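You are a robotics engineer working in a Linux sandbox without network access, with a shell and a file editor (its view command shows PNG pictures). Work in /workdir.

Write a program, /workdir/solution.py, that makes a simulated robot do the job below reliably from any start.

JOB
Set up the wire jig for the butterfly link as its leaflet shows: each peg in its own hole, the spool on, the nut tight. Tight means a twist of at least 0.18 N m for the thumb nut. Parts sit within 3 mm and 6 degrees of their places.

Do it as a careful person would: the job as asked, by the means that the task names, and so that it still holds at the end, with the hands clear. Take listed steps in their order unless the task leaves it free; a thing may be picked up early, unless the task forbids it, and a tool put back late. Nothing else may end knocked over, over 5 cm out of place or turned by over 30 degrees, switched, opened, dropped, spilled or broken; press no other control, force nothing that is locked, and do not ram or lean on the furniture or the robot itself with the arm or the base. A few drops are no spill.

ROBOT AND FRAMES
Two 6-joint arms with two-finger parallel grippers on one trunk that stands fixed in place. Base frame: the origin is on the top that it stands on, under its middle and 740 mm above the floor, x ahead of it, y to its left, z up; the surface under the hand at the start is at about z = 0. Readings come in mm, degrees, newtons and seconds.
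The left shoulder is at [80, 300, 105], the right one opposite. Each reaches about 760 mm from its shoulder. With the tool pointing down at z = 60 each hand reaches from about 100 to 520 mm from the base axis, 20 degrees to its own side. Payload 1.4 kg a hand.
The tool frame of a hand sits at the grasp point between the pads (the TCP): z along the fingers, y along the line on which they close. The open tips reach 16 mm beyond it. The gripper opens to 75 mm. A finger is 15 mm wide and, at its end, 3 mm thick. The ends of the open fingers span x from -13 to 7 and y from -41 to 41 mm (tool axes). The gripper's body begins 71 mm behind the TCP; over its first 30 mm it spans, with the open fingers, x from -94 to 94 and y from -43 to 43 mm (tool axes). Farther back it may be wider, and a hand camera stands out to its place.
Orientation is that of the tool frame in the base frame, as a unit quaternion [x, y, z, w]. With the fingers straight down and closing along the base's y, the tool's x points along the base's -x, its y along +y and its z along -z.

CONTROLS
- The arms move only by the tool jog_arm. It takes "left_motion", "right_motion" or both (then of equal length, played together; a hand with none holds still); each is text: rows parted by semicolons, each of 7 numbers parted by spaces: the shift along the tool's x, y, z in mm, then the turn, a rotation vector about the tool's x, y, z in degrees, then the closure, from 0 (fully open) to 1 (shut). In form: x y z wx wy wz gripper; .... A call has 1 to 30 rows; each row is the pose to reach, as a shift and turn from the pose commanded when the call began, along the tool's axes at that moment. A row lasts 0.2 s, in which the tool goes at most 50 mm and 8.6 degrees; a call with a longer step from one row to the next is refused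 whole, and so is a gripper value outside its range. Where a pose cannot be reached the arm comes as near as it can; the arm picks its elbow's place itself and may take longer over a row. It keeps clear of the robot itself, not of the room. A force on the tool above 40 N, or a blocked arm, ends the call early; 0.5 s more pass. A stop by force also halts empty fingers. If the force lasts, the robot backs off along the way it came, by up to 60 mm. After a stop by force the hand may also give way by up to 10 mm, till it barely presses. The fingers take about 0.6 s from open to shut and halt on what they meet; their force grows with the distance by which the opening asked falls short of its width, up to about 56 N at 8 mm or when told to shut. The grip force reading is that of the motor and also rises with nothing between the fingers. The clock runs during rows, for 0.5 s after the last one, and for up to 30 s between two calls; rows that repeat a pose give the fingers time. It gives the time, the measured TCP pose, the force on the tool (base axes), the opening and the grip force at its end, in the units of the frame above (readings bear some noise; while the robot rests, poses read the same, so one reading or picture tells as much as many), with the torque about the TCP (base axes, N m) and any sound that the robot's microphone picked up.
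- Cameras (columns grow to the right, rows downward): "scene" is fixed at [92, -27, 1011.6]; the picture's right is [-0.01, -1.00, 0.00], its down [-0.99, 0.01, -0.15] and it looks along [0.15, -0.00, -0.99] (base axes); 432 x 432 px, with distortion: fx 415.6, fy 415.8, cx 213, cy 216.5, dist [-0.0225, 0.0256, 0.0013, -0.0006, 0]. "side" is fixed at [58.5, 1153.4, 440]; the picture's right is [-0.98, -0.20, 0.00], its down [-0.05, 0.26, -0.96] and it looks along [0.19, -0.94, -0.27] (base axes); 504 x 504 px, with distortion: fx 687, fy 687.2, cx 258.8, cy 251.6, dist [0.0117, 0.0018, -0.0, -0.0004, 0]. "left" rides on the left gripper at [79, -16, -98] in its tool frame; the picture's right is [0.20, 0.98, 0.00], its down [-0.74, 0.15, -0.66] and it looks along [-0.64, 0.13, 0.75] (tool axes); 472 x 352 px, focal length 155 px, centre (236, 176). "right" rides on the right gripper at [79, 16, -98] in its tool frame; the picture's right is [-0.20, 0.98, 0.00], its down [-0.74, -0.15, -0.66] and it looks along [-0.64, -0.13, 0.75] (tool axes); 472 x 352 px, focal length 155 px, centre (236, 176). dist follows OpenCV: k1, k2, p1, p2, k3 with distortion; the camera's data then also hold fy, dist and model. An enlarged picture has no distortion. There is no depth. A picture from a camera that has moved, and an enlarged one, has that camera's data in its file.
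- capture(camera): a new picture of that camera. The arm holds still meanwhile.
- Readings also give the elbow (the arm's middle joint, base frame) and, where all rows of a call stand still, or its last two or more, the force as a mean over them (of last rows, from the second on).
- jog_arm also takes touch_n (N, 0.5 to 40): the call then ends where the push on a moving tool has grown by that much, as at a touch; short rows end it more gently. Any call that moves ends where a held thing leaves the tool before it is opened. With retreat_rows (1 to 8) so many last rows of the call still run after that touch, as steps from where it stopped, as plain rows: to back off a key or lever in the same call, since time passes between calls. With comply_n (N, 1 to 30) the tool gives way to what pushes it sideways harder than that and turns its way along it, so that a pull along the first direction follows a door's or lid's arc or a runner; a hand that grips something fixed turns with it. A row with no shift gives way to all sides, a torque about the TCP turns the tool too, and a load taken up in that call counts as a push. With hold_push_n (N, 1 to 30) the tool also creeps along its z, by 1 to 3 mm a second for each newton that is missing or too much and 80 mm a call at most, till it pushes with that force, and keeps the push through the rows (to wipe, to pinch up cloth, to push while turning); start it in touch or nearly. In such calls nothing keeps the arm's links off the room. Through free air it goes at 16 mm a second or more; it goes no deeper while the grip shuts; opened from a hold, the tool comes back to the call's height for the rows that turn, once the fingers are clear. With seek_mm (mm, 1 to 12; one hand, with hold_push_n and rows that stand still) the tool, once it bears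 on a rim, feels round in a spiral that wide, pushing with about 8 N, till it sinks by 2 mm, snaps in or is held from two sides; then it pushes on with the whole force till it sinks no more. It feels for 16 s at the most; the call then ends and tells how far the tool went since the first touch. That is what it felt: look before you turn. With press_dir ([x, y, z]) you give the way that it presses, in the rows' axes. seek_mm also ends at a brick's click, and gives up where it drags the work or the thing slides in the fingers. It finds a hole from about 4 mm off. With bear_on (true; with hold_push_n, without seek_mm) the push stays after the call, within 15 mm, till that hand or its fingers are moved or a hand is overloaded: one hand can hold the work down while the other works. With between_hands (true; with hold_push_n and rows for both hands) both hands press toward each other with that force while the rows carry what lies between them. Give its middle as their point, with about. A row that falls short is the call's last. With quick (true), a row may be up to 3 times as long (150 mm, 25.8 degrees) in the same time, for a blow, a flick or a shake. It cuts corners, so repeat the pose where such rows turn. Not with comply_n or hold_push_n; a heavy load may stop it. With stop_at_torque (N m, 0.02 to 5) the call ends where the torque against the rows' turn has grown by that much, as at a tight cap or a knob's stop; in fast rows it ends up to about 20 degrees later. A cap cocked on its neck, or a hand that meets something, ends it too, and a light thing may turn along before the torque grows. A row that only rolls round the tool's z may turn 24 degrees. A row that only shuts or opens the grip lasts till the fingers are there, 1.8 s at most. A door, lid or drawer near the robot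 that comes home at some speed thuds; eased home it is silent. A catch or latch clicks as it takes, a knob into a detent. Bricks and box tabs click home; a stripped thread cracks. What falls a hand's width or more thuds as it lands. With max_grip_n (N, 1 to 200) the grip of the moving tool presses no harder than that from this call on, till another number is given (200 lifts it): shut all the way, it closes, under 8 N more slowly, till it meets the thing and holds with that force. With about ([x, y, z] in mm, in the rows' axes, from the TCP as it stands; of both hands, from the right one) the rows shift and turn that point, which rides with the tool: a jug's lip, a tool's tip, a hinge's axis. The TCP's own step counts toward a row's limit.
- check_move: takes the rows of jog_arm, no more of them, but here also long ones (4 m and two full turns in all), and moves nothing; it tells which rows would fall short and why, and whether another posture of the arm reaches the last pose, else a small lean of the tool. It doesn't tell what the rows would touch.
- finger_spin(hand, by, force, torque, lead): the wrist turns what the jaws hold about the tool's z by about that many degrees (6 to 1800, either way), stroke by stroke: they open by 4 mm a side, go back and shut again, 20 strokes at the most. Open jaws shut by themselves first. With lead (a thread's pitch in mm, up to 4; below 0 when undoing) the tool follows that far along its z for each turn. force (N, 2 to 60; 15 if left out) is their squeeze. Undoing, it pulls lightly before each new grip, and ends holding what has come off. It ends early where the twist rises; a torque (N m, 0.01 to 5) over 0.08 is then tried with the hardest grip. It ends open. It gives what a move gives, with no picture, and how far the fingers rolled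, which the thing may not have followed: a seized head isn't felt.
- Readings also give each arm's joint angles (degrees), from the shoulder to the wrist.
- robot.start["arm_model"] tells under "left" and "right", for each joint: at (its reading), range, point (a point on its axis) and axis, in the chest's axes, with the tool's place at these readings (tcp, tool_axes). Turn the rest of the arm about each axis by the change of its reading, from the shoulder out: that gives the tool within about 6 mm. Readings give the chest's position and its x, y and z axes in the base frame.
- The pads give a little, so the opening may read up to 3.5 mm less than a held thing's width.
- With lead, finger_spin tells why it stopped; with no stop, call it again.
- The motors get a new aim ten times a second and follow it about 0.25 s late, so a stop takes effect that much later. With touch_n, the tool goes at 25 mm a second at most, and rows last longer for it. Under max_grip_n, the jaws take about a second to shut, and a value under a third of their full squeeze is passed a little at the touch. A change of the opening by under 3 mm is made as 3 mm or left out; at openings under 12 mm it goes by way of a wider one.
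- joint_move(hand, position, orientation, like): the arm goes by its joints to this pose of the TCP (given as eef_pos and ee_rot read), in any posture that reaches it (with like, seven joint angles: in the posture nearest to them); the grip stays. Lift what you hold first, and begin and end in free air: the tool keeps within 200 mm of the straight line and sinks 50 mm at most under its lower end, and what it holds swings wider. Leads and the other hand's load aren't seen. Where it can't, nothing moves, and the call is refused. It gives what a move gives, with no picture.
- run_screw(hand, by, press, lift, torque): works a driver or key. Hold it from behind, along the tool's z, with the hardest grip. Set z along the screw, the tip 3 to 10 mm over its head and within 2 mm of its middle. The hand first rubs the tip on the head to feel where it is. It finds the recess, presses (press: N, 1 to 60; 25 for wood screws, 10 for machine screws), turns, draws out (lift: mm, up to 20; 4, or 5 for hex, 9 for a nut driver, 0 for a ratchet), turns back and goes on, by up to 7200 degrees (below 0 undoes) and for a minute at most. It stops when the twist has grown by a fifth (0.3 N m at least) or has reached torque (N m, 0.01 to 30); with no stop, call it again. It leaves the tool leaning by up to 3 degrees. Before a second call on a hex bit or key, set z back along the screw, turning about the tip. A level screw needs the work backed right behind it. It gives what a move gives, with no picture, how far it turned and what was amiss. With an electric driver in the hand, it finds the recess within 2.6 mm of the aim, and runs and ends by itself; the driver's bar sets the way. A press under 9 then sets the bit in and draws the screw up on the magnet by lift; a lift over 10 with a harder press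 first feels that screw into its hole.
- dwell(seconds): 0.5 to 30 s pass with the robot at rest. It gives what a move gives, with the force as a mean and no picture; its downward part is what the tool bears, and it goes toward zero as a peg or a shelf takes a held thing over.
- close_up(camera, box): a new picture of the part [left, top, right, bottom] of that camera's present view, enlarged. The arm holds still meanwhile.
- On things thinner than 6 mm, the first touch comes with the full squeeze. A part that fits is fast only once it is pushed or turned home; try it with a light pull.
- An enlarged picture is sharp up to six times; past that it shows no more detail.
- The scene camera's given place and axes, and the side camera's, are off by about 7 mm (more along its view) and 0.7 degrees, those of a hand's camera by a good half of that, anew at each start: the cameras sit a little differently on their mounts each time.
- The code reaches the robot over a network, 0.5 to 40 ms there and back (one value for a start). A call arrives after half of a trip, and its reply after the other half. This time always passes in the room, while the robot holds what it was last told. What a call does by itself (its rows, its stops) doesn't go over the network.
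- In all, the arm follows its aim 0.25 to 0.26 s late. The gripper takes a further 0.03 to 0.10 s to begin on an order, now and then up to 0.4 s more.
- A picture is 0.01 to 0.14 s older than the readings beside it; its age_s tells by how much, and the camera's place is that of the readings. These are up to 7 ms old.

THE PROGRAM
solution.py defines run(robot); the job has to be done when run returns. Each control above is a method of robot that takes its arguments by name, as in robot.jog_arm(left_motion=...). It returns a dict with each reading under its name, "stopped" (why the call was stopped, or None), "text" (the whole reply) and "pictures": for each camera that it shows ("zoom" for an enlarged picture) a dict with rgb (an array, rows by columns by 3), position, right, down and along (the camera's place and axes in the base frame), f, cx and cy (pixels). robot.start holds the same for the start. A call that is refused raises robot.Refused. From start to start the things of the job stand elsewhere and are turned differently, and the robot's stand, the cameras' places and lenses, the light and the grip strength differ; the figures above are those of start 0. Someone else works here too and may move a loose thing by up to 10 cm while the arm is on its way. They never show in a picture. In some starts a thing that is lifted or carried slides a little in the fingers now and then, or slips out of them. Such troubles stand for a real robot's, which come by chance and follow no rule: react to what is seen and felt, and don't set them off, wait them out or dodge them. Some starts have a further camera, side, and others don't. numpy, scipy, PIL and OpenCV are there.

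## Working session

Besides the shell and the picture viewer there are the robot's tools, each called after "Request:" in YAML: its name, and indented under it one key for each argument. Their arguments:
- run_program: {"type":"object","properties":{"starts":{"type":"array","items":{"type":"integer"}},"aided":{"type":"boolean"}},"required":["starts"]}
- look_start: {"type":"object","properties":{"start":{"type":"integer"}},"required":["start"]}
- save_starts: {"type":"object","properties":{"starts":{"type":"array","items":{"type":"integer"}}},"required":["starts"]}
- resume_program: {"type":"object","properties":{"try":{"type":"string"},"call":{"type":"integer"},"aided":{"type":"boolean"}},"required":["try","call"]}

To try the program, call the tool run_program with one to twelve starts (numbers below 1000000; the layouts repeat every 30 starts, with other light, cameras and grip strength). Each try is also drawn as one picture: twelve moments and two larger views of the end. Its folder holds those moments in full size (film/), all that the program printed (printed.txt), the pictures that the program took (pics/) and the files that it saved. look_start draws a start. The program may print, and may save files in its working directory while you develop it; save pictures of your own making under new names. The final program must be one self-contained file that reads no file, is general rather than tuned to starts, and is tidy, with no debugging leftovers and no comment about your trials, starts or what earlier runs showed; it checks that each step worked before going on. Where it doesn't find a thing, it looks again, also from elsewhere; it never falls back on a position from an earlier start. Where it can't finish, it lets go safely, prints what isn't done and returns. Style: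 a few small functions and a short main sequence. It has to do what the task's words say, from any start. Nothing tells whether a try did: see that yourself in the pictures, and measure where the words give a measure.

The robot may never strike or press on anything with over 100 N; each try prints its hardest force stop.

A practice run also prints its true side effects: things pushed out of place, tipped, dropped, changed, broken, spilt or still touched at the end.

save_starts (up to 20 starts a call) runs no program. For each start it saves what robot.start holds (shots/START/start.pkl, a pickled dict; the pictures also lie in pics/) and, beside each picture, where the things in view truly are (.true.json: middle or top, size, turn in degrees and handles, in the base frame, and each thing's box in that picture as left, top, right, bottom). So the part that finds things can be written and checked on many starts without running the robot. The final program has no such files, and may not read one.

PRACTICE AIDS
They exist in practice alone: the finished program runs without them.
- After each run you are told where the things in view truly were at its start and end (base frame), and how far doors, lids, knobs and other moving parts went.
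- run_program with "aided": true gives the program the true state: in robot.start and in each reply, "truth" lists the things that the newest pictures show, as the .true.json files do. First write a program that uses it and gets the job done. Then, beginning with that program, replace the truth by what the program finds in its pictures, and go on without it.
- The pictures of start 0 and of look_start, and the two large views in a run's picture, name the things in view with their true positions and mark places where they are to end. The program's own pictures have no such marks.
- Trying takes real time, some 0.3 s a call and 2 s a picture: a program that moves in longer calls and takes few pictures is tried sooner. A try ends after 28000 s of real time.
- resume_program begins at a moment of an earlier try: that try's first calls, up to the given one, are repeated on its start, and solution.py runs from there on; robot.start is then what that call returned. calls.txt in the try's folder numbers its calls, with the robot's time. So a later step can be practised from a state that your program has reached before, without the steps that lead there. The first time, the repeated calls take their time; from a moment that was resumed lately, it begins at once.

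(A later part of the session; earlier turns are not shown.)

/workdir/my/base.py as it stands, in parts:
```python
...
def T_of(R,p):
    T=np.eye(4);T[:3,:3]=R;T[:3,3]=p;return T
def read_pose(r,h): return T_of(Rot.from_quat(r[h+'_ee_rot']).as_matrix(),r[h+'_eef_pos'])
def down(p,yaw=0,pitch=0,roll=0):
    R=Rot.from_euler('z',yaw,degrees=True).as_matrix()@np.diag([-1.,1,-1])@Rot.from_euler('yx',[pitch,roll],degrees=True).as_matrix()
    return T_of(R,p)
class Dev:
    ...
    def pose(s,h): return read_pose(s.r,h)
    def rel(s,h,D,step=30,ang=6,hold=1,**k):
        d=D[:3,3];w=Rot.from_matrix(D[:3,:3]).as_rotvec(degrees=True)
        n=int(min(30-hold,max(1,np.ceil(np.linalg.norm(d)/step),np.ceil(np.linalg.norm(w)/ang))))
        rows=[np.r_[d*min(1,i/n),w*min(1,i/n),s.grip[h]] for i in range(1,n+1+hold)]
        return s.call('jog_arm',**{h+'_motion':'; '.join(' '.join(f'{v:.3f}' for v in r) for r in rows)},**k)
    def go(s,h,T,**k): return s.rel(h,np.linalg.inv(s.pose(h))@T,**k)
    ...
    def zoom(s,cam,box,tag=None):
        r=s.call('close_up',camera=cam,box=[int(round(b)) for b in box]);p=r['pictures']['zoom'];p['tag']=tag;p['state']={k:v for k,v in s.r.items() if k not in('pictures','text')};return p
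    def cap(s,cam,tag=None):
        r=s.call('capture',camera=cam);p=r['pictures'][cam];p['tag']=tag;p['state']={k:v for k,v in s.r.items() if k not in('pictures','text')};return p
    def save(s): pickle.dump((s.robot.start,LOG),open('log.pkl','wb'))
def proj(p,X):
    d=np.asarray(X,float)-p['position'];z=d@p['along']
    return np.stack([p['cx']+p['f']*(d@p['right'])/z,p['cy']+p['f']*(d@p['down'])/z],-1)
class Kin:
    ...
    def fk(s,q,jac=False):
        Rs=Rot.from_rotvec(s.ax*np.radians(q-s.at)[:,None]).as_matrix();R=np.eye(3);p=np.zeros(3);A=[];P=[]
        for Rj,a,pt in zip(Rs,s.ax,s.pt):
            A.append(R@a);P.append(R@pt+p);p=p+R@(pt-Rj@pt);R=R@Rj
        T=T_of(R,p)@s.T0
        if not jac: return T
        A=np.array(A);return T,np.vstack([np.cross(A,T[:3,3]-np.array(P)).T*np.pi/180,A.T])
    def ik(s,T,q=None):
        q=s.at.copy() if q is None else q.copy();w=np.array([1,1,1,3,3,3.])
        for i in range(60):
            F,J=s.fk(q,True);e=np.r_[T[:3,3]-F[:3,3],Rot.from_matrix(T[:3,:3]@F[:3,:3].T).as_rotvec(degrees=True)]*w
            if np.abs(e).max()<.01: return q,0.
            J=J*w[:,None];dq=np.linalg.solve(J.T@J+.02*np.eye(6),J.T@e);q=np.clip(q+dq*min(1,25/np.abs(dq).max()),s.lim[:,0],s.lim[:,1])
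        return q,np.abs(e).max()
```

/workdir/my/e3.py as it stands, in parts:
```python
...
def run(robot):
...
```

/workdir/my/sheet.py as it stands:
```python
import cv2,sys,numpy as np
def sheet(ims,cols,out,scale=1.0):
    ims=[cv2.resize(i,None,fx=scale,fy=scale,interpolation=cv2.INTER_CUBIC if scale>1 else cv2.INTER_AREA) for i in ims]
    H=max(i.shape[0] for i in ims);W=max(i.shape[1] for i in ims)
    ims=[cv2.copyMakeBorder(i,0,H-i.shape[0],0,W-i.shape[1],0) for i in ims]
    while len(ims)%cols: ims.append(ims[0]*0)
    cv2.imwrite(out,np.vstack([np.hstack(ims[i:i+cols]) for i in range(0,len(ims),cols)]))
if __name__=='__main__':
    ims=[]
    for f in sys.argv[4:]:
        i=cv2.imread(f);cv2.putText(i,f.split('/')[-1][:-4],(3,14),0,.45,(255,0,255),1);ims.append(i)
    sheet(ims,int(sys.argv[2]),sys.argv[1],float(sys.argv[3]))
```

Request:
run_program:
  starts: [0,7,13]
  aided: true

```text
start 0: the program ran to its end; ended at 164 s after 155 calls; force stops 0; side effects: none; picture: runs/006_start0/film.png
truly, at the start (base frame, mm): small blue peg middle [166.0, -132.0, 15.0], turned -131.0 degrees; small blue peg middle [197.0, 52.0, 15.0], turned 40.0 degrees; small blue peg middle [436.0, -78.0, 25.0], turned -22.0 degrees; small blue peg middle [178.0, 88.0, 15.0], turned 149.0 degrees; medium red peg middle [392.0, 26.0, 25.0], turned 8.0 degrees; medium red peg middle [429.0, -171.0, 25.0], turned 71.0 degrees; large yellow peg middle [238.0, -253.0, 15.0], turned 32.0 degrees; large yellow peg middle [445.0, -10.0, 25.0], turned 154.0 degrees; copper wire spool middle [446.0, 221.0, 25.0], turned 96.0 degrees; brake collar middle [293.0, 279.0, 15.0], turned -116.0 degrees; thumb nut middle [226.0, 271.0, 17.0], turned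 -6.0 degrees; teal t-shirt middle [308.0, -470.0, 36.0], its own corners (two of the hem, then the upper outer ends) [[307.0, -549.0, 5.0], [304.0, -476.0, 5.0], [410.0, -427.0, 5.0], [228.0, -519.0, 5.0]], the middle of its top edge [337.0, -387.0, 9.0], 20% lying open; white basket middle [317.0, -473.0, 43.0], turned -4.0 degrees; wire jig middle [300.0, 82.0, 46.0], turned -94.0 degrees; short white ring cone middle [638.0, -325.0, 28.0], turned -94.0 degrees; tall white ring cone middle [671.0, -282.0, 40.0], turned -94.0 degrees
truly, at the end (base frame, mm): small blue peg middle [166.0, -132.0, 15.0], turned -131.0 degrees; small blue peg middle [197.0, 52.0, 15.0], turned 40.0 degrees; small blue peg middle [436.0, -78.0, 25.0], turned -22.0 degrees; small blue peg middle [178.0, 88.0, 15.0], turned 149.0 degrees; medium red peg middle [392.0, 26.0, 25.0], turned 8.0 degrees; medium red peg middle [429.0, -171.0, 25.0], turned 71.0 degrees; large yellow peg middle [238.0, -253.0, 15.0], turned 32.0 degrees; large yellow peg middle [445.0, -10.0, 25.0], turned 154.0 degrees; copper wire spool middle [446.0, 221.0, 25.0], turned 96.0 degrees; brake collar middle [293.0, 279.0, 15.0], turned -116.0 degrees; thumb nut middle [226.0, 271.0, 17.0], turned -6.0 degrees; teal t-shirt middle [308.0, -470.0, 36.0], its own corners (two of the hem, then the upper outer ends) [[307.0, -549.0, 5.0], [304.0, -476.0, 5.0], [410.0, -427.0, 5.0], [228.0, -519.0, 5.0]], the middle of its top edge [337.0, -387.0, 9.0], 20% lying open; white basket middle [317.0, -473.0, 43.0], turned -4.0 degrees; wire jig middle [300.0, 82.0, 46.0], turned -94.0 degrees; green project board middle [349.0, 71.0, 13.0], turned -94.0 degrees; short white ring cone middle [638.0, -325.0, 28.0],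 turned -94.0 degrees
ft 8 3 [-1.83  0.52  0.06] [ 0.18  0.25 -0.35]
left 8 4 [-1.33  1.32 -0.54] [0.13 0.33 0.06]
left 8 5 [-0.73 -0.28 -1.44] [ 0.04  0.24 -0.03]
left 12 0 [-0.11 -1.13  0.21] [ 0.23  0.15 -0.14]
left 12 1 [0.19 0.57 0.41] [0.18 0.18 0.37]
left 12 2 [-1.31  2.07 -1.69] [0.45 0.69 0.42]
left 12 3 [-1.21  0.97 -1.09] [0.19 0.43 0.35]
left 12 4 [-0.01  1.17 -0.49] [0.18 0.18 0.37]
left 12 5 [-0.31 -0.63  0.41] [-0.12 -0.19  0.05]
left 16 0 [0.44 0.99 0.47] [-0.13  0.03  0.21]
left 16 1 [ 0.54 -0.21 -0.13] [-0.25  0.    0.53]
left 16 2 [ 1.04 -1.21 -0.33] [ 0.01 -0.13  0.38]
left 16 3 [ 0.44 -1.01  0.27] [-0.14 -0.19  0.38]
left 16 4 [ 1.44 -0.11  1.47] [-0.43 -0.15  0.55]
left 16 5 [ 0.94 -0.41  0.57] [-0.24 -0.19  0.21]
left 20 0 [-1.81 -0.28 -1.7 ] [0.16 0.46 0.04]
left 20 1 [-0.11  0.42 -0.7 ] [0.12 0.21 0.29]
left 20 2 [-0.21  1.02 -1.4 ] [0.22 0.26 0.31]
left 20 3 [-1.01  0.52 -1.  ] [0.24 0.   0.22]
left 20 4 [ 0.69  0.12 -0.6 ] [ 0.06 -0.21  0.34]
left 20 5 [ 0.99 -0.08 -0.4 ] [-0.04 -0.26  0.32]
right 4 0 [-0.7   0.25  0.43] [-0.17 -0.08  0.09]
right 4 1 [-0.2  -0.05  0.03] [-0.25 -0.15 -0.01]
right 4 2 [ 1.6   0.25 -0.47] [-0.33 -0.04 -0.32]
right 4 3 [ 0.5  -1.35 -2.17] [-0.69  0.25 -0.21]
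right 4 4 [-1.1  -1.65 -0.77] [-0.45  0.17 -0.06]
right 4 5 [-1.6  -0.25  0.13] [-0.08 -0.15  0.08]
right 8 0 [0.7  0.02 0.18] [0.32 0.08 0.12]
right 8 1 [-0.9   0.02 -1.92] [-0.28  0.02  0.08]
right 8 2 [ 0.4  -0.78 -0.72] [-0.2   0.11 -0.61]
right 8 3 [ 0.2  -0.68  0.18] [-0.1  -0.01 -0.6 ]
right 8 4 [ 0.5  -1.98 -1.02] [-0.38  0.22 -0.4 ]
right 8 5 [-1.5  -0.18 -1.82] [-0.25  0.42  0.52]
right 12 0 [-0.11 -0.53 -0.5 ] [-0.24 -0.14  0.17]
right 12 1 [-0.31  0.87 -0.2 ] [ 0.42  0.26 -0.24]
right 12 2 [1.19 2.17 1.7 ] [ 0.71 -0.04 -0.16]
right 12 3 [-0.91  1.57  0.8 ] [ 0.49 -0.02 -0.05]
right 12 4 [-0.41  0.57  0.1 ] [ 0.13 -0.06 -0.06]
right 12 5 [ 0.79 -0.03  0.5 ] [ 0.13 -0.03 -0.28]
right 16 0 [-0.99 -0.4   0.13] [-0.04  0.24  0.11]
right 16 1 [0.31 0.6  0.63] [ 0.17 -0.04 -0.37]
right 16 2 [ 0.41  0.1  -0.07] [ 0.17 -0.04 -0.37]
right 16 3 [1.41 1.3  0.33] [ 0.17 -0.04 -0.37]
right 16 4 [0.91 0.7  0.93] [ 0.24 -0.19 -0.15]
right 16 5 [1.31 0.1  0.83] [ 0.1  -0.21 -0.06]
right 20 0 [-0.27 -0.95 -1.03] [0.2  0.28 0.12]
right 20 1 [0.33 0.05 1.57] [ 0.04 -0.16  0.35]
right 20 2 [0.23 0.15 1.17] [ 0.04 -0.16  0.35]
right 20 3 [ 0.63 -0.45  1.27] [ 0.04 -0.16  0.35]
right 20 4 [-0.27 -0.95  0.27] [-0.18 -0.06  0.27]
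right 20 5 [-0.77 -1.65 -2.13] [-0.61  0.31 -0.43]

start 7: the program ran to its end; ended at 157 s after 155 calls; force stops 0; side effects: none; picture: runs/006_start7/film.png
truly, at the start (base frame, mm): small blue peg middle [318.0, -285.0, 15.0], turned 61.0 degrees; small blue peg middle [144.0, -83.0, 15.0], turned 136.0 degrees; small blue peg middle [468.0, -143.0, 25.0], turned 6.0 degrees; small blue peg middle [195.0, 33.0, 25.0], turned -167.0 degrees; medium red peg middle [359.0, -27.0, 25.0], turned -94.0 degrees; medium red peg middle [402.0, -226.0, 15.0], turned 151.0 degrees; large yellow peg middle [264.0, -201.0, 29.0], turned -88.0 degrees; large yellow peg middle [465.0, 18.0, 25.0], turned 6.0 degrees; copper wire spool middle [401.0, 194.0, 25.0], turned 149.0 degrees; brake collar middle [265.0, 311.0, 5.0], turned 1.0 degrees; thumb nut middle [218.0, 235.0, 17.0], turned 157.0 degrees; teal t-shirt middle [338.0, -505.0, 36.0], its own corners (two of the hem, then the upper outer ends) [[345.0, -584.0, 5.0], [335.0, -512.0, 5.0], [435.0, -453.0, 5.0], [263.0, -562.0, 5.0]], the middle of its top edge [359.0, -420.0, 9.0], 20% lying open; white basket middle [348.0, -508.0, 43.0], turned 2.0 degrees; short brown ring cone middle [633.0, 361.0, 28.0], turned -88.0 degrees; short white ring cone middle [653.0, -329.0, 28.0], turned -88.0 degrees; wire jig middle [277.0, 43.0, 46.0], turned -88.0 degrees
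truly, at the end (base frame, mm): small blue peg middle [318.0, -285.0, 15.0], turned 61.0 degrees; small blue peg middle [144.0, -83.0, 15.0], turned 136.0 degrees; small blue peg middle [468.0, -143.0, 25.0], turned 6.0 degrees; small blue peg middle [195.0, 33.0, 25.0], turned -167.0 degrees; medium red peg middle [359.0, -27.0, 25.0], turned -94.0 degrees; medium red peg middle [402.0, -226.0, 15.0], turned 151.0 degrees; large yellow peg middle [264.0, -201.0, 29.0], turned -88.0 degrees; large yellow peg middle [465.0, 18.0, 25.0], turned 6.0 degrees; copper wire spool middle [401.0, 194.0, 25.0], turned 149.0 degrees; brake collar middle [265.0, 311.0, 5.0], turned 1.0 degrees; thumb nut middle [218.0, 235.0, 17.0], turned 157.0 degrees; teal t-shirt middle [338.0, -505.0, 36.0], its own corners (two of the hem, then the upper outer ends) [[345.0, -584.0, 5.0], [335.0, -512.0, 5.0], [435.0, -453.0, 5.0], [263.0, -562.0, 5.0]], the middle of its top edge [359.0, -420.0, 9.0], 20% lying open; wire jig middle [277.0, 43.0, 46.0], turned -88.0 degrees; white basket middle [348.0, -508.0, 43.0], turned 2.0 degrees; green project board middle [327.0, 37.0, 13.0], turned -88.0 degrees; short brown ring cone middle [633.0, 361.0, 28.0], turned -88.0 degrees
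 -0.46]
left 8 4 [ 0.99 -0.83  0.98] [-0.42 -0.31 -0.23]
left 8 5 [ 1.19 -3.23  3.78] [-0.81 -0.55  0.21]
left 12 0 [-1.03  1.18  0.23] [ 0.32 -0.04 -0.48]
left 12 1 [-1.03  0.78 -1.07] [ 0.27  0.24 -0.38]
left 12 2 [-0.33  0.68 -0.57] [-0.06  0.29 -0.29]
left 12 3 [ 0.47 -0.72 -0.27] [-0.31  0.07 -0.22]
left 12 4 [-0.53 -1.52  0.43] [-0.48  0.11 -0.14]
left 12 5 [ 1.67 -1.72  2.03] [-0.43 -0.25  0.11]
left 16 0 [-0.13 -0.72 -0.3 ] [-0.09  0.2  -0.03]
left 16 1 [-0.33  0.18  0.5 ] [0.13 0.36 0.1 ]
left 16 2 [-0.43  1.78 -0.6 ] [0.53 0.13 0.19]
left 16 3 [ 0.37 -0.12  1.7 ] [ 0.17 -0.21  0.13]
left 16 4 [ 0.37  2.08 -1.7 ] [ 0.55 -0.04  0.16]
left 16 5 [-0.43  0.58 -1.2 ] [ 0.23 -0.13  0.02]
left 20 0 [ 0.33  0.59 -0.04] [ 0.09 -0.3  -0.05]
left 20 1 [-0.07 -0.31 -0.04] [-0.17  0.03 -0.37]
left 20 2 [-0.07 -0.51  0.26] [-0.13  0.19 -0.41]
left 20 3 [-0.27 -0.71  0.36] [-0.13  0.19 -0.41]
left 20 4 [-0.47 -0.81  0.16] [-0.07  0.09 -0.39]
left 20 5 [-0.47 -0.31 -0.04] [ 0.03  0.24 -0.  ]
right 4 0 [ 1.13 -1.05  0.09] [-0.31 -0.1  -0.59]
right 4 1 [-0.37 -0.65 -0.11] [-0.47  0.02 -0.27]
right 4 2 [ 0.23 -1.35 -0.51] [-0.31  0.12 -0.47]
right 4 3 [-0.07 -0.35 -1.21] [-0.01 -0.03 -0.3 ]
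right 4 4 [ 0.23  0.15 -0.11] [ 0.27 -0.07  0.09]
right 4 5 [ 0.13  0.15 -0.11] [0.17 0.05 0.07]
right 8 0 [ 0.36 -0.36 -0.8 ] [-0.36 -0.   -0.14]
right 8 1 [-0.24 -0.56 -1.2 ] [-0.45  0.07 -0.24]
right 8 2 [-0.14 -2.06  0.3 ] [-0.16 -0.13 -0.28]
right 8 3 [-0.14 -0.56  0.7 ] [ 0.19 -0.22 -0.25]
right 8 4 [ 0.06 -0.16  0.5 ] [ 0.25 -0.13 -0.24]
right 8 5 [0.26 0.34 1.  ] [ 0.35 -0.19 -0.23]
right 12 0 [-0.51 -0.83  0.4 ] [-0.22  0.1   0.03]
right 12 1 [-0.61  0.57  0.5 ] [ 0.02  0.08 -0.22]
right 12 2 [-0.31 -0.43  0.3 ] [ 0.21 -0.07 -0.35]
right 12 3 [ 0.19 -0.13  0.3 ] [ 0.45 -0.1  -0.49]
right 12 4 [1.29 1.37 0.1 ] [ 0.21 -0.11 -0.02]
right 12 5 [ 0.99  0.57 -0.4 ] [ 0.22 -0.13  0.09]
right 16 0 [-0.47 -0.86  0.65] [-0.07 -0.06 -0.08]
right 16 1 [ 0.53  0.94 -0.15] [ 0.18 -0.1  -0.5 ]
right 16 2 [ 0.33  0.84 -0.65] [ 0.18 -0.1  -0.5 ]
right 16 3 [ 1.43  0.64 -0.25] [ 0.15 -0.2  -0.76]
right 16 4 [1.13 0.04 0.75] [ 0.3  -0.34 -0.37]
right 16 5 [0.43 0.74 0.85] [ 0.22 -0.42 -0.03]
right 20 0 [0.39 0.28 0.62] [ 0.03 -0.24  0.04]
right 20 1 [ 0.29 -0.62  0.62] [-0.11 -0.16  0.02]
right 20 2 [-0.21 -0.22  0.22] [-0.16 -0.18  0.23]
right 20 3 [-0.21 -0.22  0.22] [-0.16 -0.18  0.23]
right 20 4 [ 0.69 -0.52 -0.58] [-0.19  0.07 -0.  ]
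right 20 5 [ 0.29 -0.32 -0.18] [-0.15 -0.03 -0.01]

start 13: the program ran to its end; ended at 157 s after 155 calls; force stops 0; side effects: none; picture: runs/006_start13/film.png
truly, at the start (base frame, mm): small blue peg middle [320.0, -246.0, 15.0], turned -76.0 degrees; small blue peg middle [275.0, -76.0, 18.0], turned -32.0 degrees; small blue peg middle [401.0, 87.0, 25.0], turned -60.0 degrees; small blue peg middle [234.0, -63.0, 25.0], turned 123.0 degrees; medium red peg middle [381.0, -14.0, 25.0], turned 76.0 degrees; medium red peg middle [394.0, -227.0, 10.0], turned -8.0 degrees; large yellow peg middle [282.0, -257.0, 15.0], turned -28.0 degrees; large yellow peg middle [472.0, 181.0, 25.0], turned -48.0 degrees; copper wire spool middle [348.0, 218.0, 25.0], turned 176.0 degrees; brake collar middle [335.0, 323.0, 9.0], turned 177.0 degrees; thumb nut middle [195.0, 211.0, 17.0], turned -33.0 degrees; teal t-shirt middle [407.0, -490.0, 36.0], its own corners (two of the hem, then the upper outer ends) [[421.0, -568.0, 5.0], [405.0, -497.0, 5.0], [500.0, -430.0, 5.0], [337.0, -553.0, 5.0]], the middle of its top edge [421.0, -404.0, 9.0], 20% lying open; white basket middle [417.0, -492.0, 43.0], turned 6.0 degrees; short brown ring cone middle [629.0, 397.0, 28.0], turned -84.0 degrees; wire jig middle [300.0, 51.0, 46.0], turned -84.0 degrees; wire jig leaflet middle [619.0, 79.0, 133.0], turned -84.0 degrees
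truly, at the end (base frame, mm): small blue peg middle [320.0, -246.0, 15.0], turned -76.0 degrees; small blue peg middle [275.0, -76.0, 18.0], turned -32.0 degrees; small blue peg middle [401.0, 87.0, 25.0], turned -60.0 degrees; small blue peg middle [234.0, -63.0, 25.0], turned 123.0 degrees; medium red peg middle [381.0, -14.0, 25.0], turned 76.0 degrees; medium red peg middle [394.0, -227.0, 10.0], turned -8.0 degrees; large yellow peg middle [282.0, -257.0, 15.0], turned -28.0 degrees; large yellow peg middle [472.0, 181.0, 25.0], turned -48.0 degrees; copper wire spool middle [348.0, 218.0, 25.0], turned 176.0 degrees; brake collar middle [335.0, 323.0, 9.0], turned 177.0 degrees; thumb nut middle [195.0, 211.0, 17.0], turned -33.0 degrees; teal t-shirt middle [407.0, -490.0, 36.0], its own corners (two of the hem, then the upper outer ends) [[421.0, -568.0, 5.0], [405.0, -497.0, 5.0], [500.0, -430.0, 5.0], [337.0, -553.0, 5.0]], the middle of its top edge [421.0, -404.0, 9.0], 20% lying open; white basket middle [417.0, -492.0, 43.0], turned 6.0 degrees; wire jig middle [300.0, 51.0, 46.0], turned -84.0 degrees; green project board middle [351.0, 49.0, 13.0], turned -84.0 degrees; short brown ring cone middle [629.0, 397.0, 28.0], turned -84.0 degrees
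.09 -0.13 -0.32]
left 8 4 [ 1.84 -1.97  1.22] [-0.03 -0.45  0.04]
left 8 5 [ 0.74 -0.37  0.92] [-0.03 -0.45  0.04]
left 12 0 [-0.51  1.07 -0.88] [0.32 0.13 0.11]
left 12 1 [-1.31  1.67 -0.88] [ 0.5   0.07 -0.22]
left 12 2 [-0.61  0.97 -0.08] [ 0.35 -0.   -0.24]
left 12 3 [1.49 1.27 1.02] [ 0.08 -0.15  0.19]
left 12 4 [ 0.39 -0.73  0.52] [-0.13 -0.32 -0.21]
left 12 5 [ 1.49 -0.53 -0.18] [-0.   -0.12  0.06]
left 16 0 [ 0.34 -0.64  0.24] [-0.17  0.01  0.  ]
left 16 1 [-0.96  0.96 -0.66] [-0.13  0.43  0.4 ]
left 16 2 [-1.26 -1.04  0.44] [-0.22  0.36  0.06]
left 16 3 [-0.36  0.06  0.44] [-0.12  0.41  0.29]
left 16 4 [-1.16 -0.44  0.34] [-0.08  0.29  0.18]
left 16 5 [-1.16 -0.14 -0.56] [0.16 0.18 0.1 ]
left 20 0 [ 1.66 -0.19  0.08] [-0.38  0.01  0.24]
left 20 1 [0.06 0.71 0.08] [ 0.31  0.2  -0.24]
left 20 2 [-0.84  1.31 -0.42] [ 0.31  0.32 -0.13]
left 20 3 [-0.54  0.81 -0.12] [ 0.31  0.19 -0.35]
left 20 4 [-0.24  1.31  0.08] [ 0.19  0.22 -0.01]
left 20 5 [-0.94 -0.39  0.08] [ 0.19 -0.16 -0.44]
right 4 0 [-0.   -0.25  0.33] [ 0.1  -0.27 -0.21]
right 4 1 [-1.   -1.25 -0.27] [-0.11  0.16 -0.44]
right 4 2 [-1.1  -1.15 -0.37] [-0.15  0.14 -0.3 ]
right 4 3 [ 0.2  -0.85  0.33] [-0.08  0.03 -0.4 ]
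right 4 4 [ 0.2  -0.85  0.43] [-0.08  0.03 -0.4 ]
right 4 5 [-0.3  -0.35  0.33] [-0.21  0.03  0.05]
right 8 0 [-0.1  -0.75 -0.57] [-0.22 -0.13 -0.06]
right 8 1 [ 0.3  -1.25  0.03] [-0.22 -0.09 -0.38]
right 8 2 [ 0.6  -0.55  2.53] [-0.06 -0.08 -0.37]
right 8 3 [-0.8  -1.55  0.33] [-0.48  0.11 -0.19]
right 8 4 [-0.7  -1.75 -0.17] [-0.33  0.28 -0.17]
right 8 5 [-0.2  -0.15 -0.67] [ 0.01 -0.01 -0.2 ]
right 12 0 [-0.02  1.35  0.47] [ 0.56 -0.07  0.41]
right 12 1 [-0.02  0.95  0.07] [0.45 0.   0.49]
right 12 2 [-0.22 -0.25 -0.43] [-0.06 -0.23  0.19]
right 12 3 [-0.12 -0.35 -0.43] [-0.09 -0.23  0.27]
right 12 4 [ 0.48 -0.25  0.37] [-0.31  0.03  0.13]
right 12 5 [-0.02  0.05  0.37] [-0.33  0.21  0.08]
right 16 0 [-0.9   0.42 -1.52] [ 0.48  0.27 -0.62]
right 16 1 [1.3  1.62 1.08] [ 0.23 -0.26 -0.29]
right 16 2 [0.7  0.02 0.48] [ 0.18 -0.35 -0.19]
right 16 3 [1.5  0.22 1.08] [ 0.01 -0.38 -0.  ]
right 16 4 [ 1.9  -0.38  0.68] [ 0.07 -0.34 -0.22]
right 16 5 [-0.1   0.32 -0.12] [-0.01 -0.29  0.13]
right 20 0 [0.97 0.7  0.65] [ 0.48 -0.15  0.19]
right 20 1 [1.07 2.2  1.55] [ 0.68 -0.14  0.46]
right 20 2 [1.17 1.7  1.45] [ 0.68 -0.14  0.46]
right 20 3 [-0.33 -0.8  -1.05] [-0.02 -0.19  0.22]
right 20 4 [ 0.07 -0.6  -0.65] [-0.14 -0.24  0.31]
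right 20 5 [-0.03 -0.1  -0.15] [-0.09 -0.13 -0.25]
```

```bash
cd /workdir; ls runs
```

```text
002_start1
003_start0
004_start0
005_start0
005_start6
006_start0
006_start13
006_start7
```

```bash
cd /workdir; cd runs/006_start7/pics; python3 /workdir/my/sheet.py /workdir/my/a.png 4 0.8 $(ls *zoom.png | awk 'NR%3==1' | head -16)
```

```text
(no output)
```

View /workdir/my/a.png

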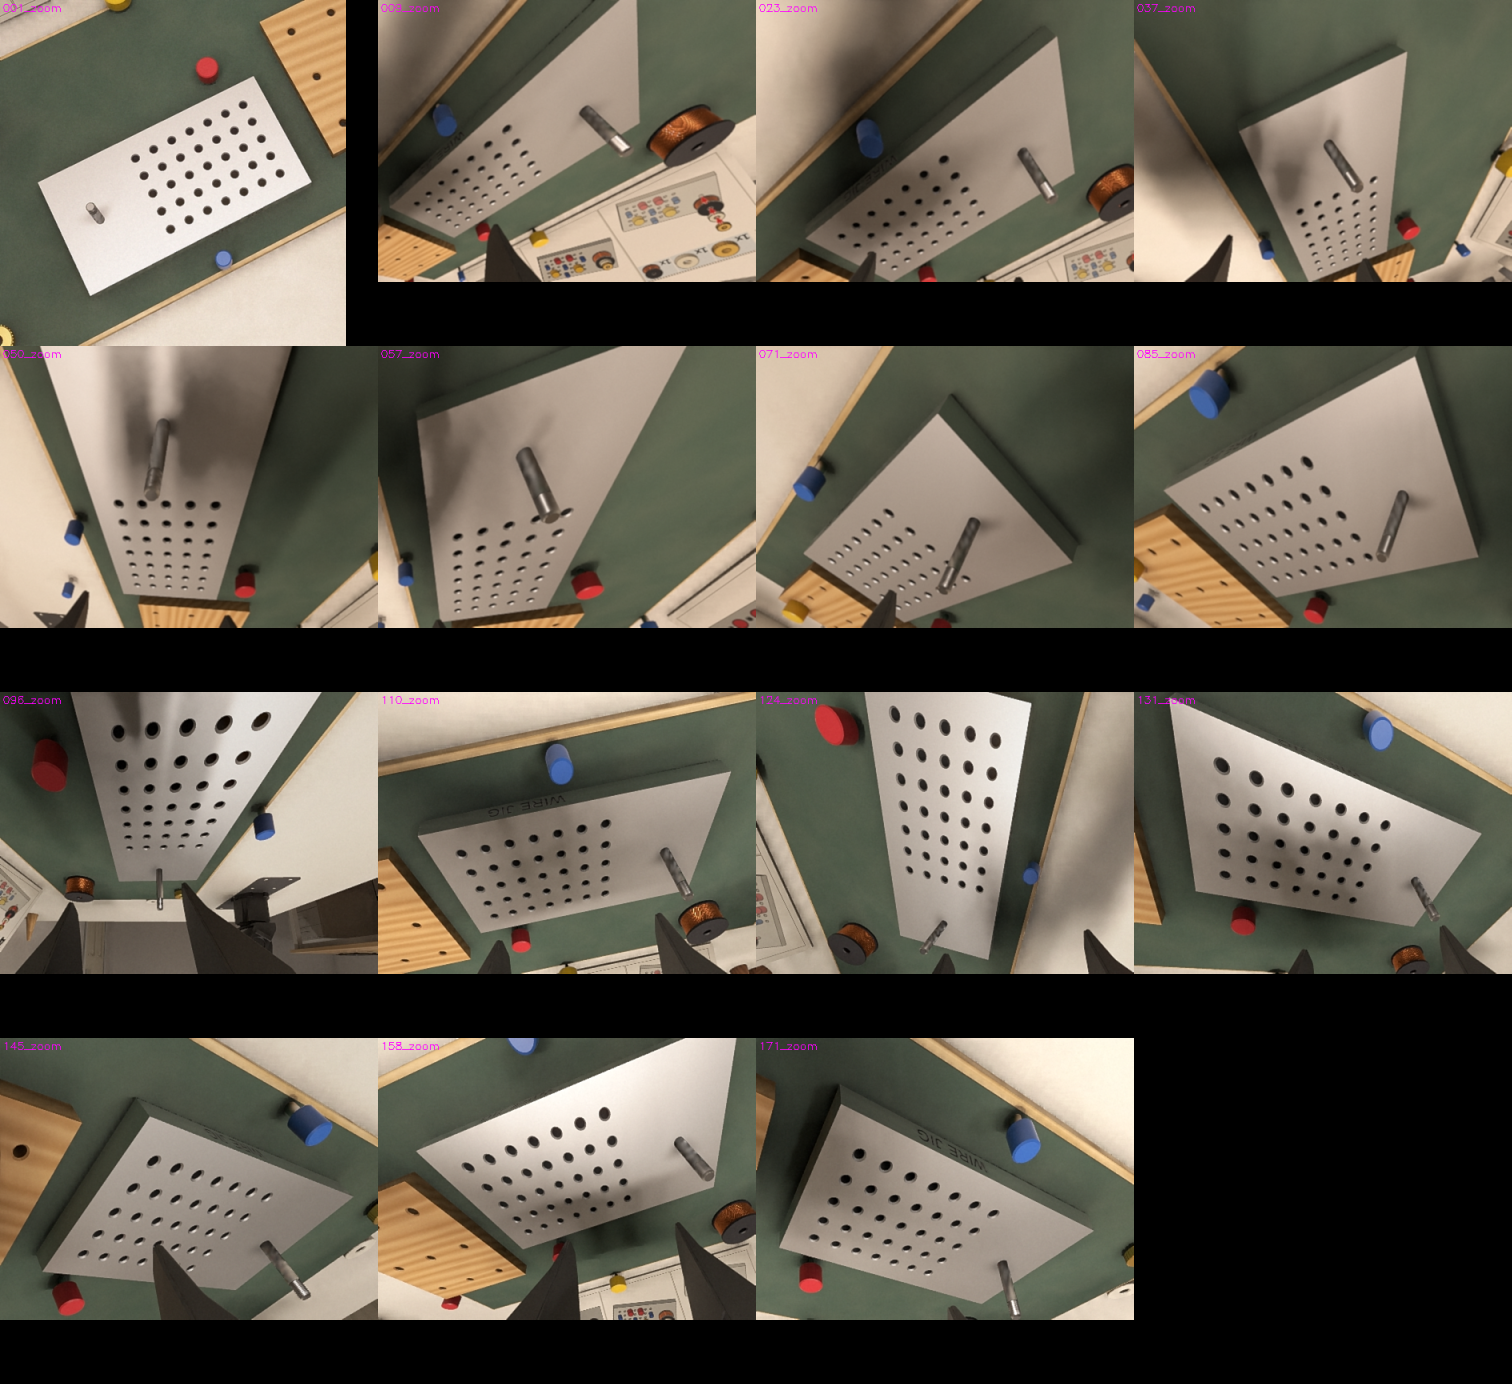

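```bash
cd /workdir; cat > my/cal.py <<'E'
exec(open('my/base.py').read())
from scipy import ndimage as ndi
from scipy.optimize import least_squares
inv=np.linalg.inv
HOLES=np.array([[-21.5+18*c,36-18*r,-0.7] for r in range(5) for c in range(7)])
def camT(p): return T_of(Rot.from_matrix(np.c_[p['right'],p['down'],p['along']]).as_matrix(),p['position'])
def tf(T,X): return np.asarray(X)@T[:3,:3].T+T[:3,3]
def pj(p,X): return np.stack([p['cx']+p['f']*X[...,0]/X[...,2],p['cy']+p['f']*X[...,1]/X[...,2]],-1)
def se3(v): return T_of(Rot.from_rotvec(v[3:],degrees=True).as_matrix(),v[:3])
def vec(T): return np.r_[T[:3,3],Rot.from_matrix(T[:3,:3]).as_rotvec(degrees=True)]
def blobs(p,G,s=3):
    xs=np.arange(-70,135,1/s);ys=np.arange(-85,85,1/s);X,Y=np.meshgrid(xs,ys)
    P=tf(G,np.stack([X,Y,X*0-.7],-1));uv=pj(p,P).astype(np.float32)-PO
    g=cv2.remap(p['rgb'].astype(np.float32).mean(2),uv[...,0],uv[...,1],cv2.INTER_LINEAR,borderValue=0)
    ok=cv2.erode(((g>0)&(P[...,2]>20)).astype(np.uint8),np.ones((12*s,12*s)))
    g=cv2.GaussianBlur(g,(0,0),.4*s)
    bg=cv2.morphologyEx(g,cv2.MORPH_CLOSE,cv2.getStructuringElement(cv2.MORPH_ELLIPSE,(11*s,11*s)))
    dark=1-g/(bg+3);R=cv2.GaussianBlur(np.clip(dark-.25,0,.3),(0,0),2*s)
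    pk=np.argwhere((R==cv2.dilate(R,np.ones((8*s,8*s))))&(R>.08)&(ok>0));out=[]
    for y,x in pk:
        w=np.clip(dark[y-5*s:y+5*s+1,x-5*s:x+5*s+1]-.65*dark[y,x],0,.1)
        if w.shape!=(10*s+1,)*2 or w.sum()<=0 or w[0].any() or w[-1].any() or w[:,0].any() or w[:,-1].any(): continue
        cy,cx=ndi.center_of_mass(w);out.append([xs[x]+cx/s-5,ys[y]+cy/s-5,-.7])
    return np.array(out).reshape(-1,3)
PO=0.
def pnp(p,G,X,uv):
    f=lambda v:(pj(p,tf(G@se3(v),X))-uv).ravel()
    r=least_squares(f,np.zeros(6),loss='soft_l1',f_scale=.5);return G@se3(r.x),np.sqrt(np.mean(r.fun**2))
def match(p,G):
    B=blobs(p,G)
    if len(B)<10: return None
    rays=tf(G,B);uv=pj(p,rays);best=[]
    c=B[np.argsort(np.linalg.norm(B-np.median(B,0),axis=1))[:2]]
    for b in c:
      for hh in HOLES:
        if np.linalg.norm(b-hh)>45: continue
        Hm=np.eye(3);Hm[:2,2]=(b-hh)[:2]
        for rad in(27,45,200,200):
            Q=cv2.perspectiveTransform(HOLES[None,:,:2],Hm)[0];D=np.linalg.norm(Q[:,None]-B[None,:,:2],axis=2)
            k=(D.min(1)<(5 if rad<30 else 3))&(np.linalg.norm(HOLES-hh,axis=1)<rad)
            if k.sum()<5: break
            Hm,_=cv2.findHomography(HOLES[k,:2],B[D.argmin(1)[k],:2])
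            if Hm is None: break
        else: best.append((k.sum()-np.linalg.norm(b-hh)*.01,k,D.argmin(1)[k]))
    if not best: return None
    n,k,i=max(best,key=lambda b:b[0]);G,e=pnp(p,G,HOLES[k],uv[i])
    B=blobs(p,G);D=np.linalg.norm(HOLES[:,None]-B[None],axis=2);k=D.min(1)<1.5
    if k.sum()<8: return None
    uv=pj(p,tf(G,B[D.argmin(1)[k]]));G,e=pnp(p,G,HOLES[k],uv)
    return G,e,HOLES[k],uv
if __name__=='__main__':
  for run,j in(('006_start0',(300,82,-94)),('006_start7',(277,43,-88)),('006_start13',(300,51,-84))):
    st,LOG=pickle.load(open(f'runs/{run}/log.pkl','rb'));J=T_of(Rot.from_euler('z',j[2],degrees=True).as_matrix(),[j[0],j[1],26]);data=[]
    for n,k,r in LOG:
        if n!='close_up': continue
        p=r['pictures']['zoom'];m=match(p,inv(camT(p))@J);h=k['camera']
        if m is None: print('fail',h);continue
        C=J@inv(m[0])
        if h=='scene': print(run,vec(C@inv(camT(p))),m[1]);continue
        M=read_pose(p['state'],h);E=C@inv(camT(p))@M
        if run[-1]=='7' and len(data)%3==0: print(h,len(m[2]),'%.2f'%m[1],M[:3,3],vec(inv(M)@E))
        data.append(dict(h=h,p={a:b for a,b in p.items() if a!='rgb'},G=m[0],X=m[2],uv=m[3],e=m[1],M=M))
    pickle.dump((st,J,data),open(f'my/cal_{run}.pkl','wb'))
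E
python3 my/cal.py
```

```text
006_start0 [ -1.6  -10.25  -7.48  -0.61   0.25  -0.23] 0.04450981210158371
006_start7 [ 13.96  -3.38 -10.88  -0.09  -0.64  -0.09] 0.036937677701789524
left 29 0.11 [240.8 178.  136.1] [ 8.   -0.32  1.79 -0.63  1.99  3.89]
left 21 0.09 [268.9 129.8 122.8] [-3.58 -8.88  9.24 -0.3   2.12  4.01]
left 35 0.08 [194.5  61.1 177.1] [12.39  0.42  2.52 -0.63  2.38  4.55]
left 34 0.14 [238.7  33.5 159.1] [ 5.28  5.12  3.12 -2.3   1.18  4.76]
left 35 0.06 [374.6 116.4 181. ] [ 6.25 -2.04  0.58  0.29  1.86  4.04]
left 35 0.11 [188.1 -10.9 141.1] [ 8.74  6.67  2.   -1.49  2.34  3.54]
left 34 0.15 [235.2  61.3 145.5] [ 1.88  3.93  3.46 -2.52 -0.18  5.23]
left 31 0.11 [236.3  36.2 128.9] [-2.67  2.94  3.61 -2.68 -0.82  4.56]
right 22 0.10 [227.2 -21.1 132.7] [-0.43 -2.18  4.4  -0.53 -0.39 -2.07]
right 32 0.06 [314.6 -79.3 149.9] [-0.68 -1.22  3.07 -0.21 -0.68 -2.22]
right 35 0.10 [196.2  53.6 146.6] [ 1.02  1.04  5.6  -0.66  0.28 -2.1 ]
right 34 0.05 [236.1 -75.4 121.6] [ 2.99 -3.45  2.19 -0.77  0.47 -2.03]
right 35 0.05 [ 352.3 -130.2  179.9] [ 0.71 -1.6   2.55 -0.85 -0.86 -1.74]
right 31 0.14 [344.6  27.5 126.2] [-0.95 -0.78  5.26 -0.1  -0.43 -1.88]
right 25 0.08 [274.9 -45.6 155.4] [-0.12  0.52  3.48 -0.64 -0.41 -2.22]
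006_start13 [ 6.11 13.59 -6.42  0.6  -0.91  0.03] 0.03659225961678133
```

```bash
cd /workdir; cat > my/t.py <<'E'
__name__='x';exec(open('my/cal.py').read())
for run in('006_start0','006_start7','006_start13'):
    st,J,data=pickle.load(open(f'my/cal_{run}.pkl','rb'))
    for h in('left','right'):
        K=Kin(st,h);D=[d for d in data if d['h']==h and len(np.unique(d['X'][:,0]))==7 and len(np.unique(d['X'][:,1]))==5 and len(d['X'])>=30]
        Tc=inv(D[0]['M'])@camT(D[0]['p'])
        for d in D:
            d['M']=camT(d['p'])@inv(Tc);d['q']=K.ik(d['M'],np.array(d['p']['state'][h+'_joint angles'])[K.k])[0]
            T,Jc=K.fk(d['q'],True);Tm=T@T_of(np.eye(3),[-43,0,-130]);Jm=Jc[:3]+np.cross(Jc[3:].T,Tm[:3,3]-T[:3,3]).T*np.pi/180
            d['tau']=-Jm[2]/5
        def res(v,mode):
            out=[];Jg=J@se3(np.r_[v[12:14],0,0,0,v[14]])
            for d in D:
                q=d['q']+v[:6]+(d['tau']*v[15:21] if mode>=1 else 0)+((d['q']-K.at)*v[21:27]/100 if mode>=2 else 0)
                E=K.fk(q)@Tc@se3(v[6:12]);out.append(vec(inv(E@inv(Tc))@Jg@inv(d['G'])@inv(Tc))*[1,1,1,3,3,3])
            return np.array(out)
        for mode in(0,1,2):
            sig=np.r_[[3]*6,[3]*3,[.4]*3,.4,.4,.4,[2]*6,[2]*6]
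            r=least_squares(lambda v:np.r_[res(v,mode).ravel(),.7*v/sig],np.zeros(27),loss='soft_l1')
            e=res(r.x,mode)/[1,1,1,3,3,3]
            print(run,h,len(D),mode,'rms',np.sqrt((e**2).mean(0)),'off',r.x[:6],'cam',r.x[6:12],r.x[15:21] if mode else '',r.x[21:] if mode>1 else '')
E
python3 my/t.py
```

```text
006_start0 left 21 0 rms [0.75 0.58 1.02 0.15 0.19 0.24] off [ 0.47 -0.41  1.06 -3.7  -0.28 -0.02] cam [-0.08  0.38 -0.14  0.22  0.28  0.24]  
006_start0 left 21 1 rms [0.76 0.65 0.96 0.15 0.17 0.24] off [ 0.58 -1.04  0.94 -3.64 -0.26 -0.01] cam [-0.06  0.19 -0.03  0.23  0.26  0.23] [-0.    0.51  0.21  0.14  0.76  0.01] 
006_start0 left 21 2 rms [0.67 0.62 1.13 0.18 0.19 0.2 ] off [ 0.41 -1.93  2.25 -3.69 -0.25  0.03] cam [-0.05  0.29 -0.08  0.3   0.27  0.23] [-0.    0.8  -0.5  -0.19  0.02  0.05] [ 1.28 -0.1  -0.31 -0.93  0.25 -0.05]
006_start0 right 18 0 rms [0.64 0.94 0.61 0.16 0.18 0.17] off [0.39 0.62 0.24 0.58 2.88 3.13] cam [ 5.17 -3.01 -9.33 -0.03  0.03 -0.1 ]  
006_start0 right 18 1 rms [0.63 0.92 0.62 0.15 0.17 0.16] off [ 0.4   0.65 -0.81  0.77  2.88  3.12] cam [ 5.12 -3.62 -8.73 -0.06  0.04 -0.09] [ 0.   -0.01  0.85  0.08  2.23  0.06] 
006_start0 right 18 2 rms [0.57 0.66 0.62 0.14 0.15 0.15] off [ 1.11  0.88 -1.13  0.66  2.89  3.18] cam [ 5.02 -2.9  -9.21 -0.12  0.04 -0.09] [-0.   -0.13  1.27  1.32  0.07 -0.02] [-1.31 -0.1  -0.14  0.94 -1.11 -0.12]
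006_start7 left 18 0 rms [0.77 0.94 0.86 0.2  0.18 0.22] off [-0.62  0.23  1.17  0.88  0.83 -3.88] cam [-4.77  0.   -4.44 -0.27  0.1   0.4 ]  
006_start7 left 18 1 rms [0.65 1.17 0.81 0.23 0.17 0.22] off [-0.48  1.   -1.46  1.1   0.8  -3.86] cam [-4.71 -0.63 -3.64 -0.31  0.13  0.43] [-0.   -0.37  2.08 -0.17  0.31  0.01] 
006_start7 left 18 2 rms [0.58 0.88 0.76 0.23 0.17 0.26] off [ 0.27  0.81 -1.79  1.12  0.81 -3.93] cam [-4.68 -0.92 -4.03 -0.3   0.11  0.41] [ 0.    0.02  1.97 -0.22  0.13 -0.03] [-1.35 -0.45  0.47  0.34 -0.21 -0.32]
006_start7 right 17 0 rms [0.74 0.65 1.06 0.12 0.27 0.2 ] off [ 0.25  0.28  0.96 -1.45 -0.77 -2.1 ] cam [-2.43  0.5  -1.6   0.09 -0.02  0.04]  
006_start7 right 17 1 rms [0.77 0.66 0.96 0.12 0.26 0.21] off [ 0.18 -0.37  2.67 -1.72 -0.76 -2.07] cam [-2.35  0.72 -1.68  0.11 -0.04  0.02] [-0.    0.35 -1.39  1.59  0.79  0.02] 
006_start7 right 17 2 rms [0.66 0.53 0.96 0.12 0.27 0.18] off [-0.13  0.87  1.87 -1.63 -0.79 -2.03] cam [-2.46  0.45 -1.35  0.12 -0.07  0.01] [-0.   -0.66 -0.49  2.56 -0.02 -0.02] [ 0.57  1.35 -0.3   0.7   0.03 -0.3 ]
006_start13 left 17 0 rms [0.84 0.71 1.03 0.15 0.22 0.29] off [-0.62 -0.07  1.24 -0.1  -0.15  0.27] cam [-0.62 -0.23 -5.6  -0.03  0.02  0.05]  
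006_start13 left 17 1 rms [0.66 0.59 1.01 0.15 0.18 0.3 ] off [-0.57  0.07 -0.73  0.08 -0.14  0.31] cam [-0.42 -0.96 -4.84 -0.07  0.04  0.06] [-0.   -0.09  1.75  0.68  1.07 -0.01] 
006_start13 left 17 2 rms [0.66 0.54 1.04 0.15 0.17 0.21] off [-0.58  0.3  -0.83  0.03 -0.14  0.31] cam [-0.39 -1.02 -4.82 -0.04  0.05  0.07] [-0.   -0.33  1.96  0.65  0.05 -0.06] [ 0.04  0.09 -0.35 -0.13 -0.29 -0.48]
006_start13 right 17 0 rms [0.93 0.9  0.81 0.15 0.17 0.22] off [-1.56  0.71  0.25  2.64  0.26 -1.55] cam [-1.48 -2.07  2.54  0.01  0.23  0.24]  
006_start13 right 17 1 rms [1.01 1.04 0.65 0.18 0.2  0.21] off [-1.62  2.34 -1.52  3.03  0.24 -1.83] cam [-1.44 -3.17  3.25  0.04  0.29  0.29] [ 0.   -0.86  0.74  0.56 -0.56  0.02] 
006_start13 right 17 2 rms [0.89 0.93 0.66 0.18 0.2  0.27] off [-0.8   2.69 -1.64  2.87  0.28 -1.67] cam [-1.38 -1.57  2.08 -0.02  0.29  0.28] [-0.   -0.85  0.8   1.75 -0.06 -0.06] [-1.37 -0.01  0.45  1.47 -0.26 -0.16]
```

```bash
cd /workdir; cat > my/e4.py <<'E'
def run(robot):
    d=Dev(robot);tr=robot.start['truth'];tr=tr if isinstance(tr,list) else tr.get('things',tr)
    side=robot.start['pictures']['side']
    def zoom_at(cam,p,X,half):
        c=proj(p,X);H,W=p['rgb'].shape[:2];a=half*H/W
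        c=np.clip(c,[half,a],[W-half,H-a]);return d.zoom(cam,[c[0]-half,c[1]-a,c[0]+half,c[1]+a])
    def campic(h):
        cam=robot.start['pictures'][h];Cm=d.pose(h)@np.linalg.inv(read_pose(robot.start,h))@T_of(np.c_[cam['right'],cam['down'],cam['along']],cam['position'])
        return dict(position=Cm[:3,3],right=Cm[:3,0],down=Cm[:3,1],along=Cm[:3,2],f=cam['f'],cx=236,cy=176,rgb=cam['rgb'])
    for X in([226,271,17],[293,279,15],[446,221,25],[185,70,15],[420,10,25],[305,155,55]): zoom_at('side',side,X,30)
    h='left'
    for X,yaw in(([226,271,17],-20),([293,279,15],-20),([446,221,25],-20),([178,88,15],-60),([305,155,50],-40),([392,26,25],-50)):
        X=np.array(X,float);v=np.array([np.cos(np.radians(yaw)),np.sin(np.radians(yaw)),0])
        d.go(h,down([X[0],X[1],140],yaw,-10));d.go(h,down(X*[1,1,0]-v*5+[0,0,X[2]+55],yaw,-25));zoom_at(h,campic(h),X,45)
        d.go(h,down([X[0],X[1],140],yaw,-10))
    d.go(h,down([200,380,230],30));h='right'
    d.go(h,down([300,-270,150]));d.go(h,down([235,-253,70],10,-25));zoom_at(h,campic(h),[238,-253,15],45)
    d.go(h,down([250,-250,150],10))
    P=[]
    for kind in range(4):
        for i in range(8):
            D=T_of(np.eye(3),[[0,0,0],[0,0,0],[.4,0,0],[0,0,2]][kind]);d.rel(h,D,hold=[0,4,0,0][kind]);P.append(d.pose(h)[:3,3])
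    pickle.dump(P,open('P.pkl','wb'))
    d.go(h,down([200,-380,230],-30));d.cap('scene');d.cap('side')
    for h in('left','right'): d.zoom(h,[170,125,302,223])
    d.save()
E
cat my/base.py my/e4.py > solution.py
```

```text
(no output)
```

Request:
run_program:
  starts: [0]
  aided: true

```text
start 0: the program ran to its end; ended at 65 s after 72 calls; force stops 0; side effects: none; picture: runs/007_start0/film.png
truly, at the start (base frame, mm): small blue peg middle [166.0, -132.0, 15.0], turned -131.0 degrees; small blue peg middle [197.0, 52.0, 15.0], turned 40.0 degrees; small blue peg middle [436.0, -78.0, 25.0], turned -22.0 degrees; small blue peg middle [178.0, 88.0, 15.0], turned 149.0 degrees; medium red peg middle [392.0, 26.0, 25.0], turned 8.0 degrees; medium red peg middle [429.0, -171.0, 25.0], turned 71.0 degrees; large yellow peg middle [238.0, -253.0, 15.0], turned 32.0 degrees; large yellow peg middle [445.0, -10.0, 25.0], turned 154.0 degrees; copper wire spool middle [446.0, 221.0, 25.0], turned 96.0 degrees; brake collar middle [293.0, 279.0, 15.0], turned -116.0 degrees; thumb nut middle [226.0, 271.0, 17.0], turned -6.0 degrees; teal t-shirt middle [308.0, -470.0, 36.0], its own corners (two of the hem, then the upper outer ends) [[307.0, -549.0, 5.0], [304.0, -476.0, 5.0], [410.0, -427.0, 5.0], [228.0, -519.0, 5.0]], the middle of its top edge [337.0, -387.0, 9.0], 20% lying open; white basket middle [317.0, -473.0, 43.0], turned -4.0 degrees; wire jig middle [300.0, 82.0, 46.0], turned -94.0 degrees; short white ring cone middle [638.0, -325.0, 28.0], turned -94.0 degrees; tall white ring cone middle [671.0, -282.0, 40.0], turned -94.0 degrees
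truly, at the end (base frame, mm): small blue peg middle [166.0, -132.0, 15.0], turned -131.0 degrees; small blue peg middle [197.0, 52.0, 15.0], turned 40.0 degrees; small blue peg middle [436.0, -78.0, 25.0], turned -22.0 degrees; small blue peg middle [178.0, 88.0, 15.0], turned 149.0 degrees; medium red peg middle [392.0, 26.0, 25.0], turned 8.0 degrees; medium red peg middle [429.0, -171.0, 25.0], turned 71.0 degrees; large yellow peg middle [238.0, -253.0, 15.0], turned 32.0 degrees; large yellow peg middle [445.0, -10.0, 25.0], turned 154.0 degrees; copper wire spool middle [446.0, 221.0, 25.0], turned 96.0 degrees; brake collar middle [293.0, 279.0, 15.0], turned -116.0 degrees; thumb nut middle [226.0, 271.0, 17.0], turned -6.0 degrees; teal t-shirt middle [308.0, -470.0, 36.0], its own corners (two of the hem, then the upper outer ends) [[307.0, -549.0, 5.0], [304.0, -476.0, 5.0], [410.0, -427.0, 5.0], [228.0, -519.0, 5.0]], the middle of its top edge [337.0, -387.0, 9.0], 20% lying open; wire jig middle [300.0, 82.0, 46.0], turned -94.0 degrees; white basket middle [317.0, -473.0, 43.0], turned -4.0 degrees; green project board middle [349.0, 71.0, 13.0], turned -94.0 degrees; wire jig leaflet middle [616.0, 45.0, 133.0], turned -93.0 degrees
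```

```bash
cd /workdir; R=$(ls -d runs/*start0 | tail -1); python3 -c "
import pickle,numpy as np
np.set_printoptions(precision=1,suppress=True,linewidth=200)
P=np.array(pickle.load(open('$R/P.pkl','rb')));print((P-P[0]).reshape(4,8,3).transpose(0,2,1))"; cd $R/pics; python3 /workdir/my/sheet.py /workdir/my/a.png 3 0.9 $(ls *zoom.png | head -6);  python3 /workdir/my/sheet.py /workdir/my/b.png 4 1 $(ls *zoom.png | tail -n +7) $(ls *scene.png | tail -1) $(ls *side.png | tail -1)
```

```text
[[[  0.    0.    0.    0.    0.    0.    0.    0. ]
  [  0.    0.    0.    0.    0.    0.    0.    0. ]
  [  0.    0.    0.    0.    0.    0.    0.    0. ]]

 [[  0.    0.    0.    0.    0.    0.    0.    0. ]
  [  0.    0.    0.    0.    0.    0.    0.    0. ]
  [  0.    0.    0.    0.    0.    0.    0.    0. ]]

 [[  0.    0.3   0.2   0.3  -0.2  -0.5  -0.9  -1.4]
  [  0.    0.2   0.2  -0.3  -0.8  -1.1  -1.1  -0.7]
  [  0.    0.4   0.4   0.4   0.6   0.7   0.5   0.2]]

 [[ -2.   -2.8  -3.   -3.1  -3.3  -2.1  -2.8  -2.9]
  [ -1.4  -1.3  -1.6  -1.4  -1.   -1.2  -1.1  -1.3]
  [ -0.7  -2.1  -4.9  -7.   -9.1 -10.4 -13.1 -15. ]]]
```

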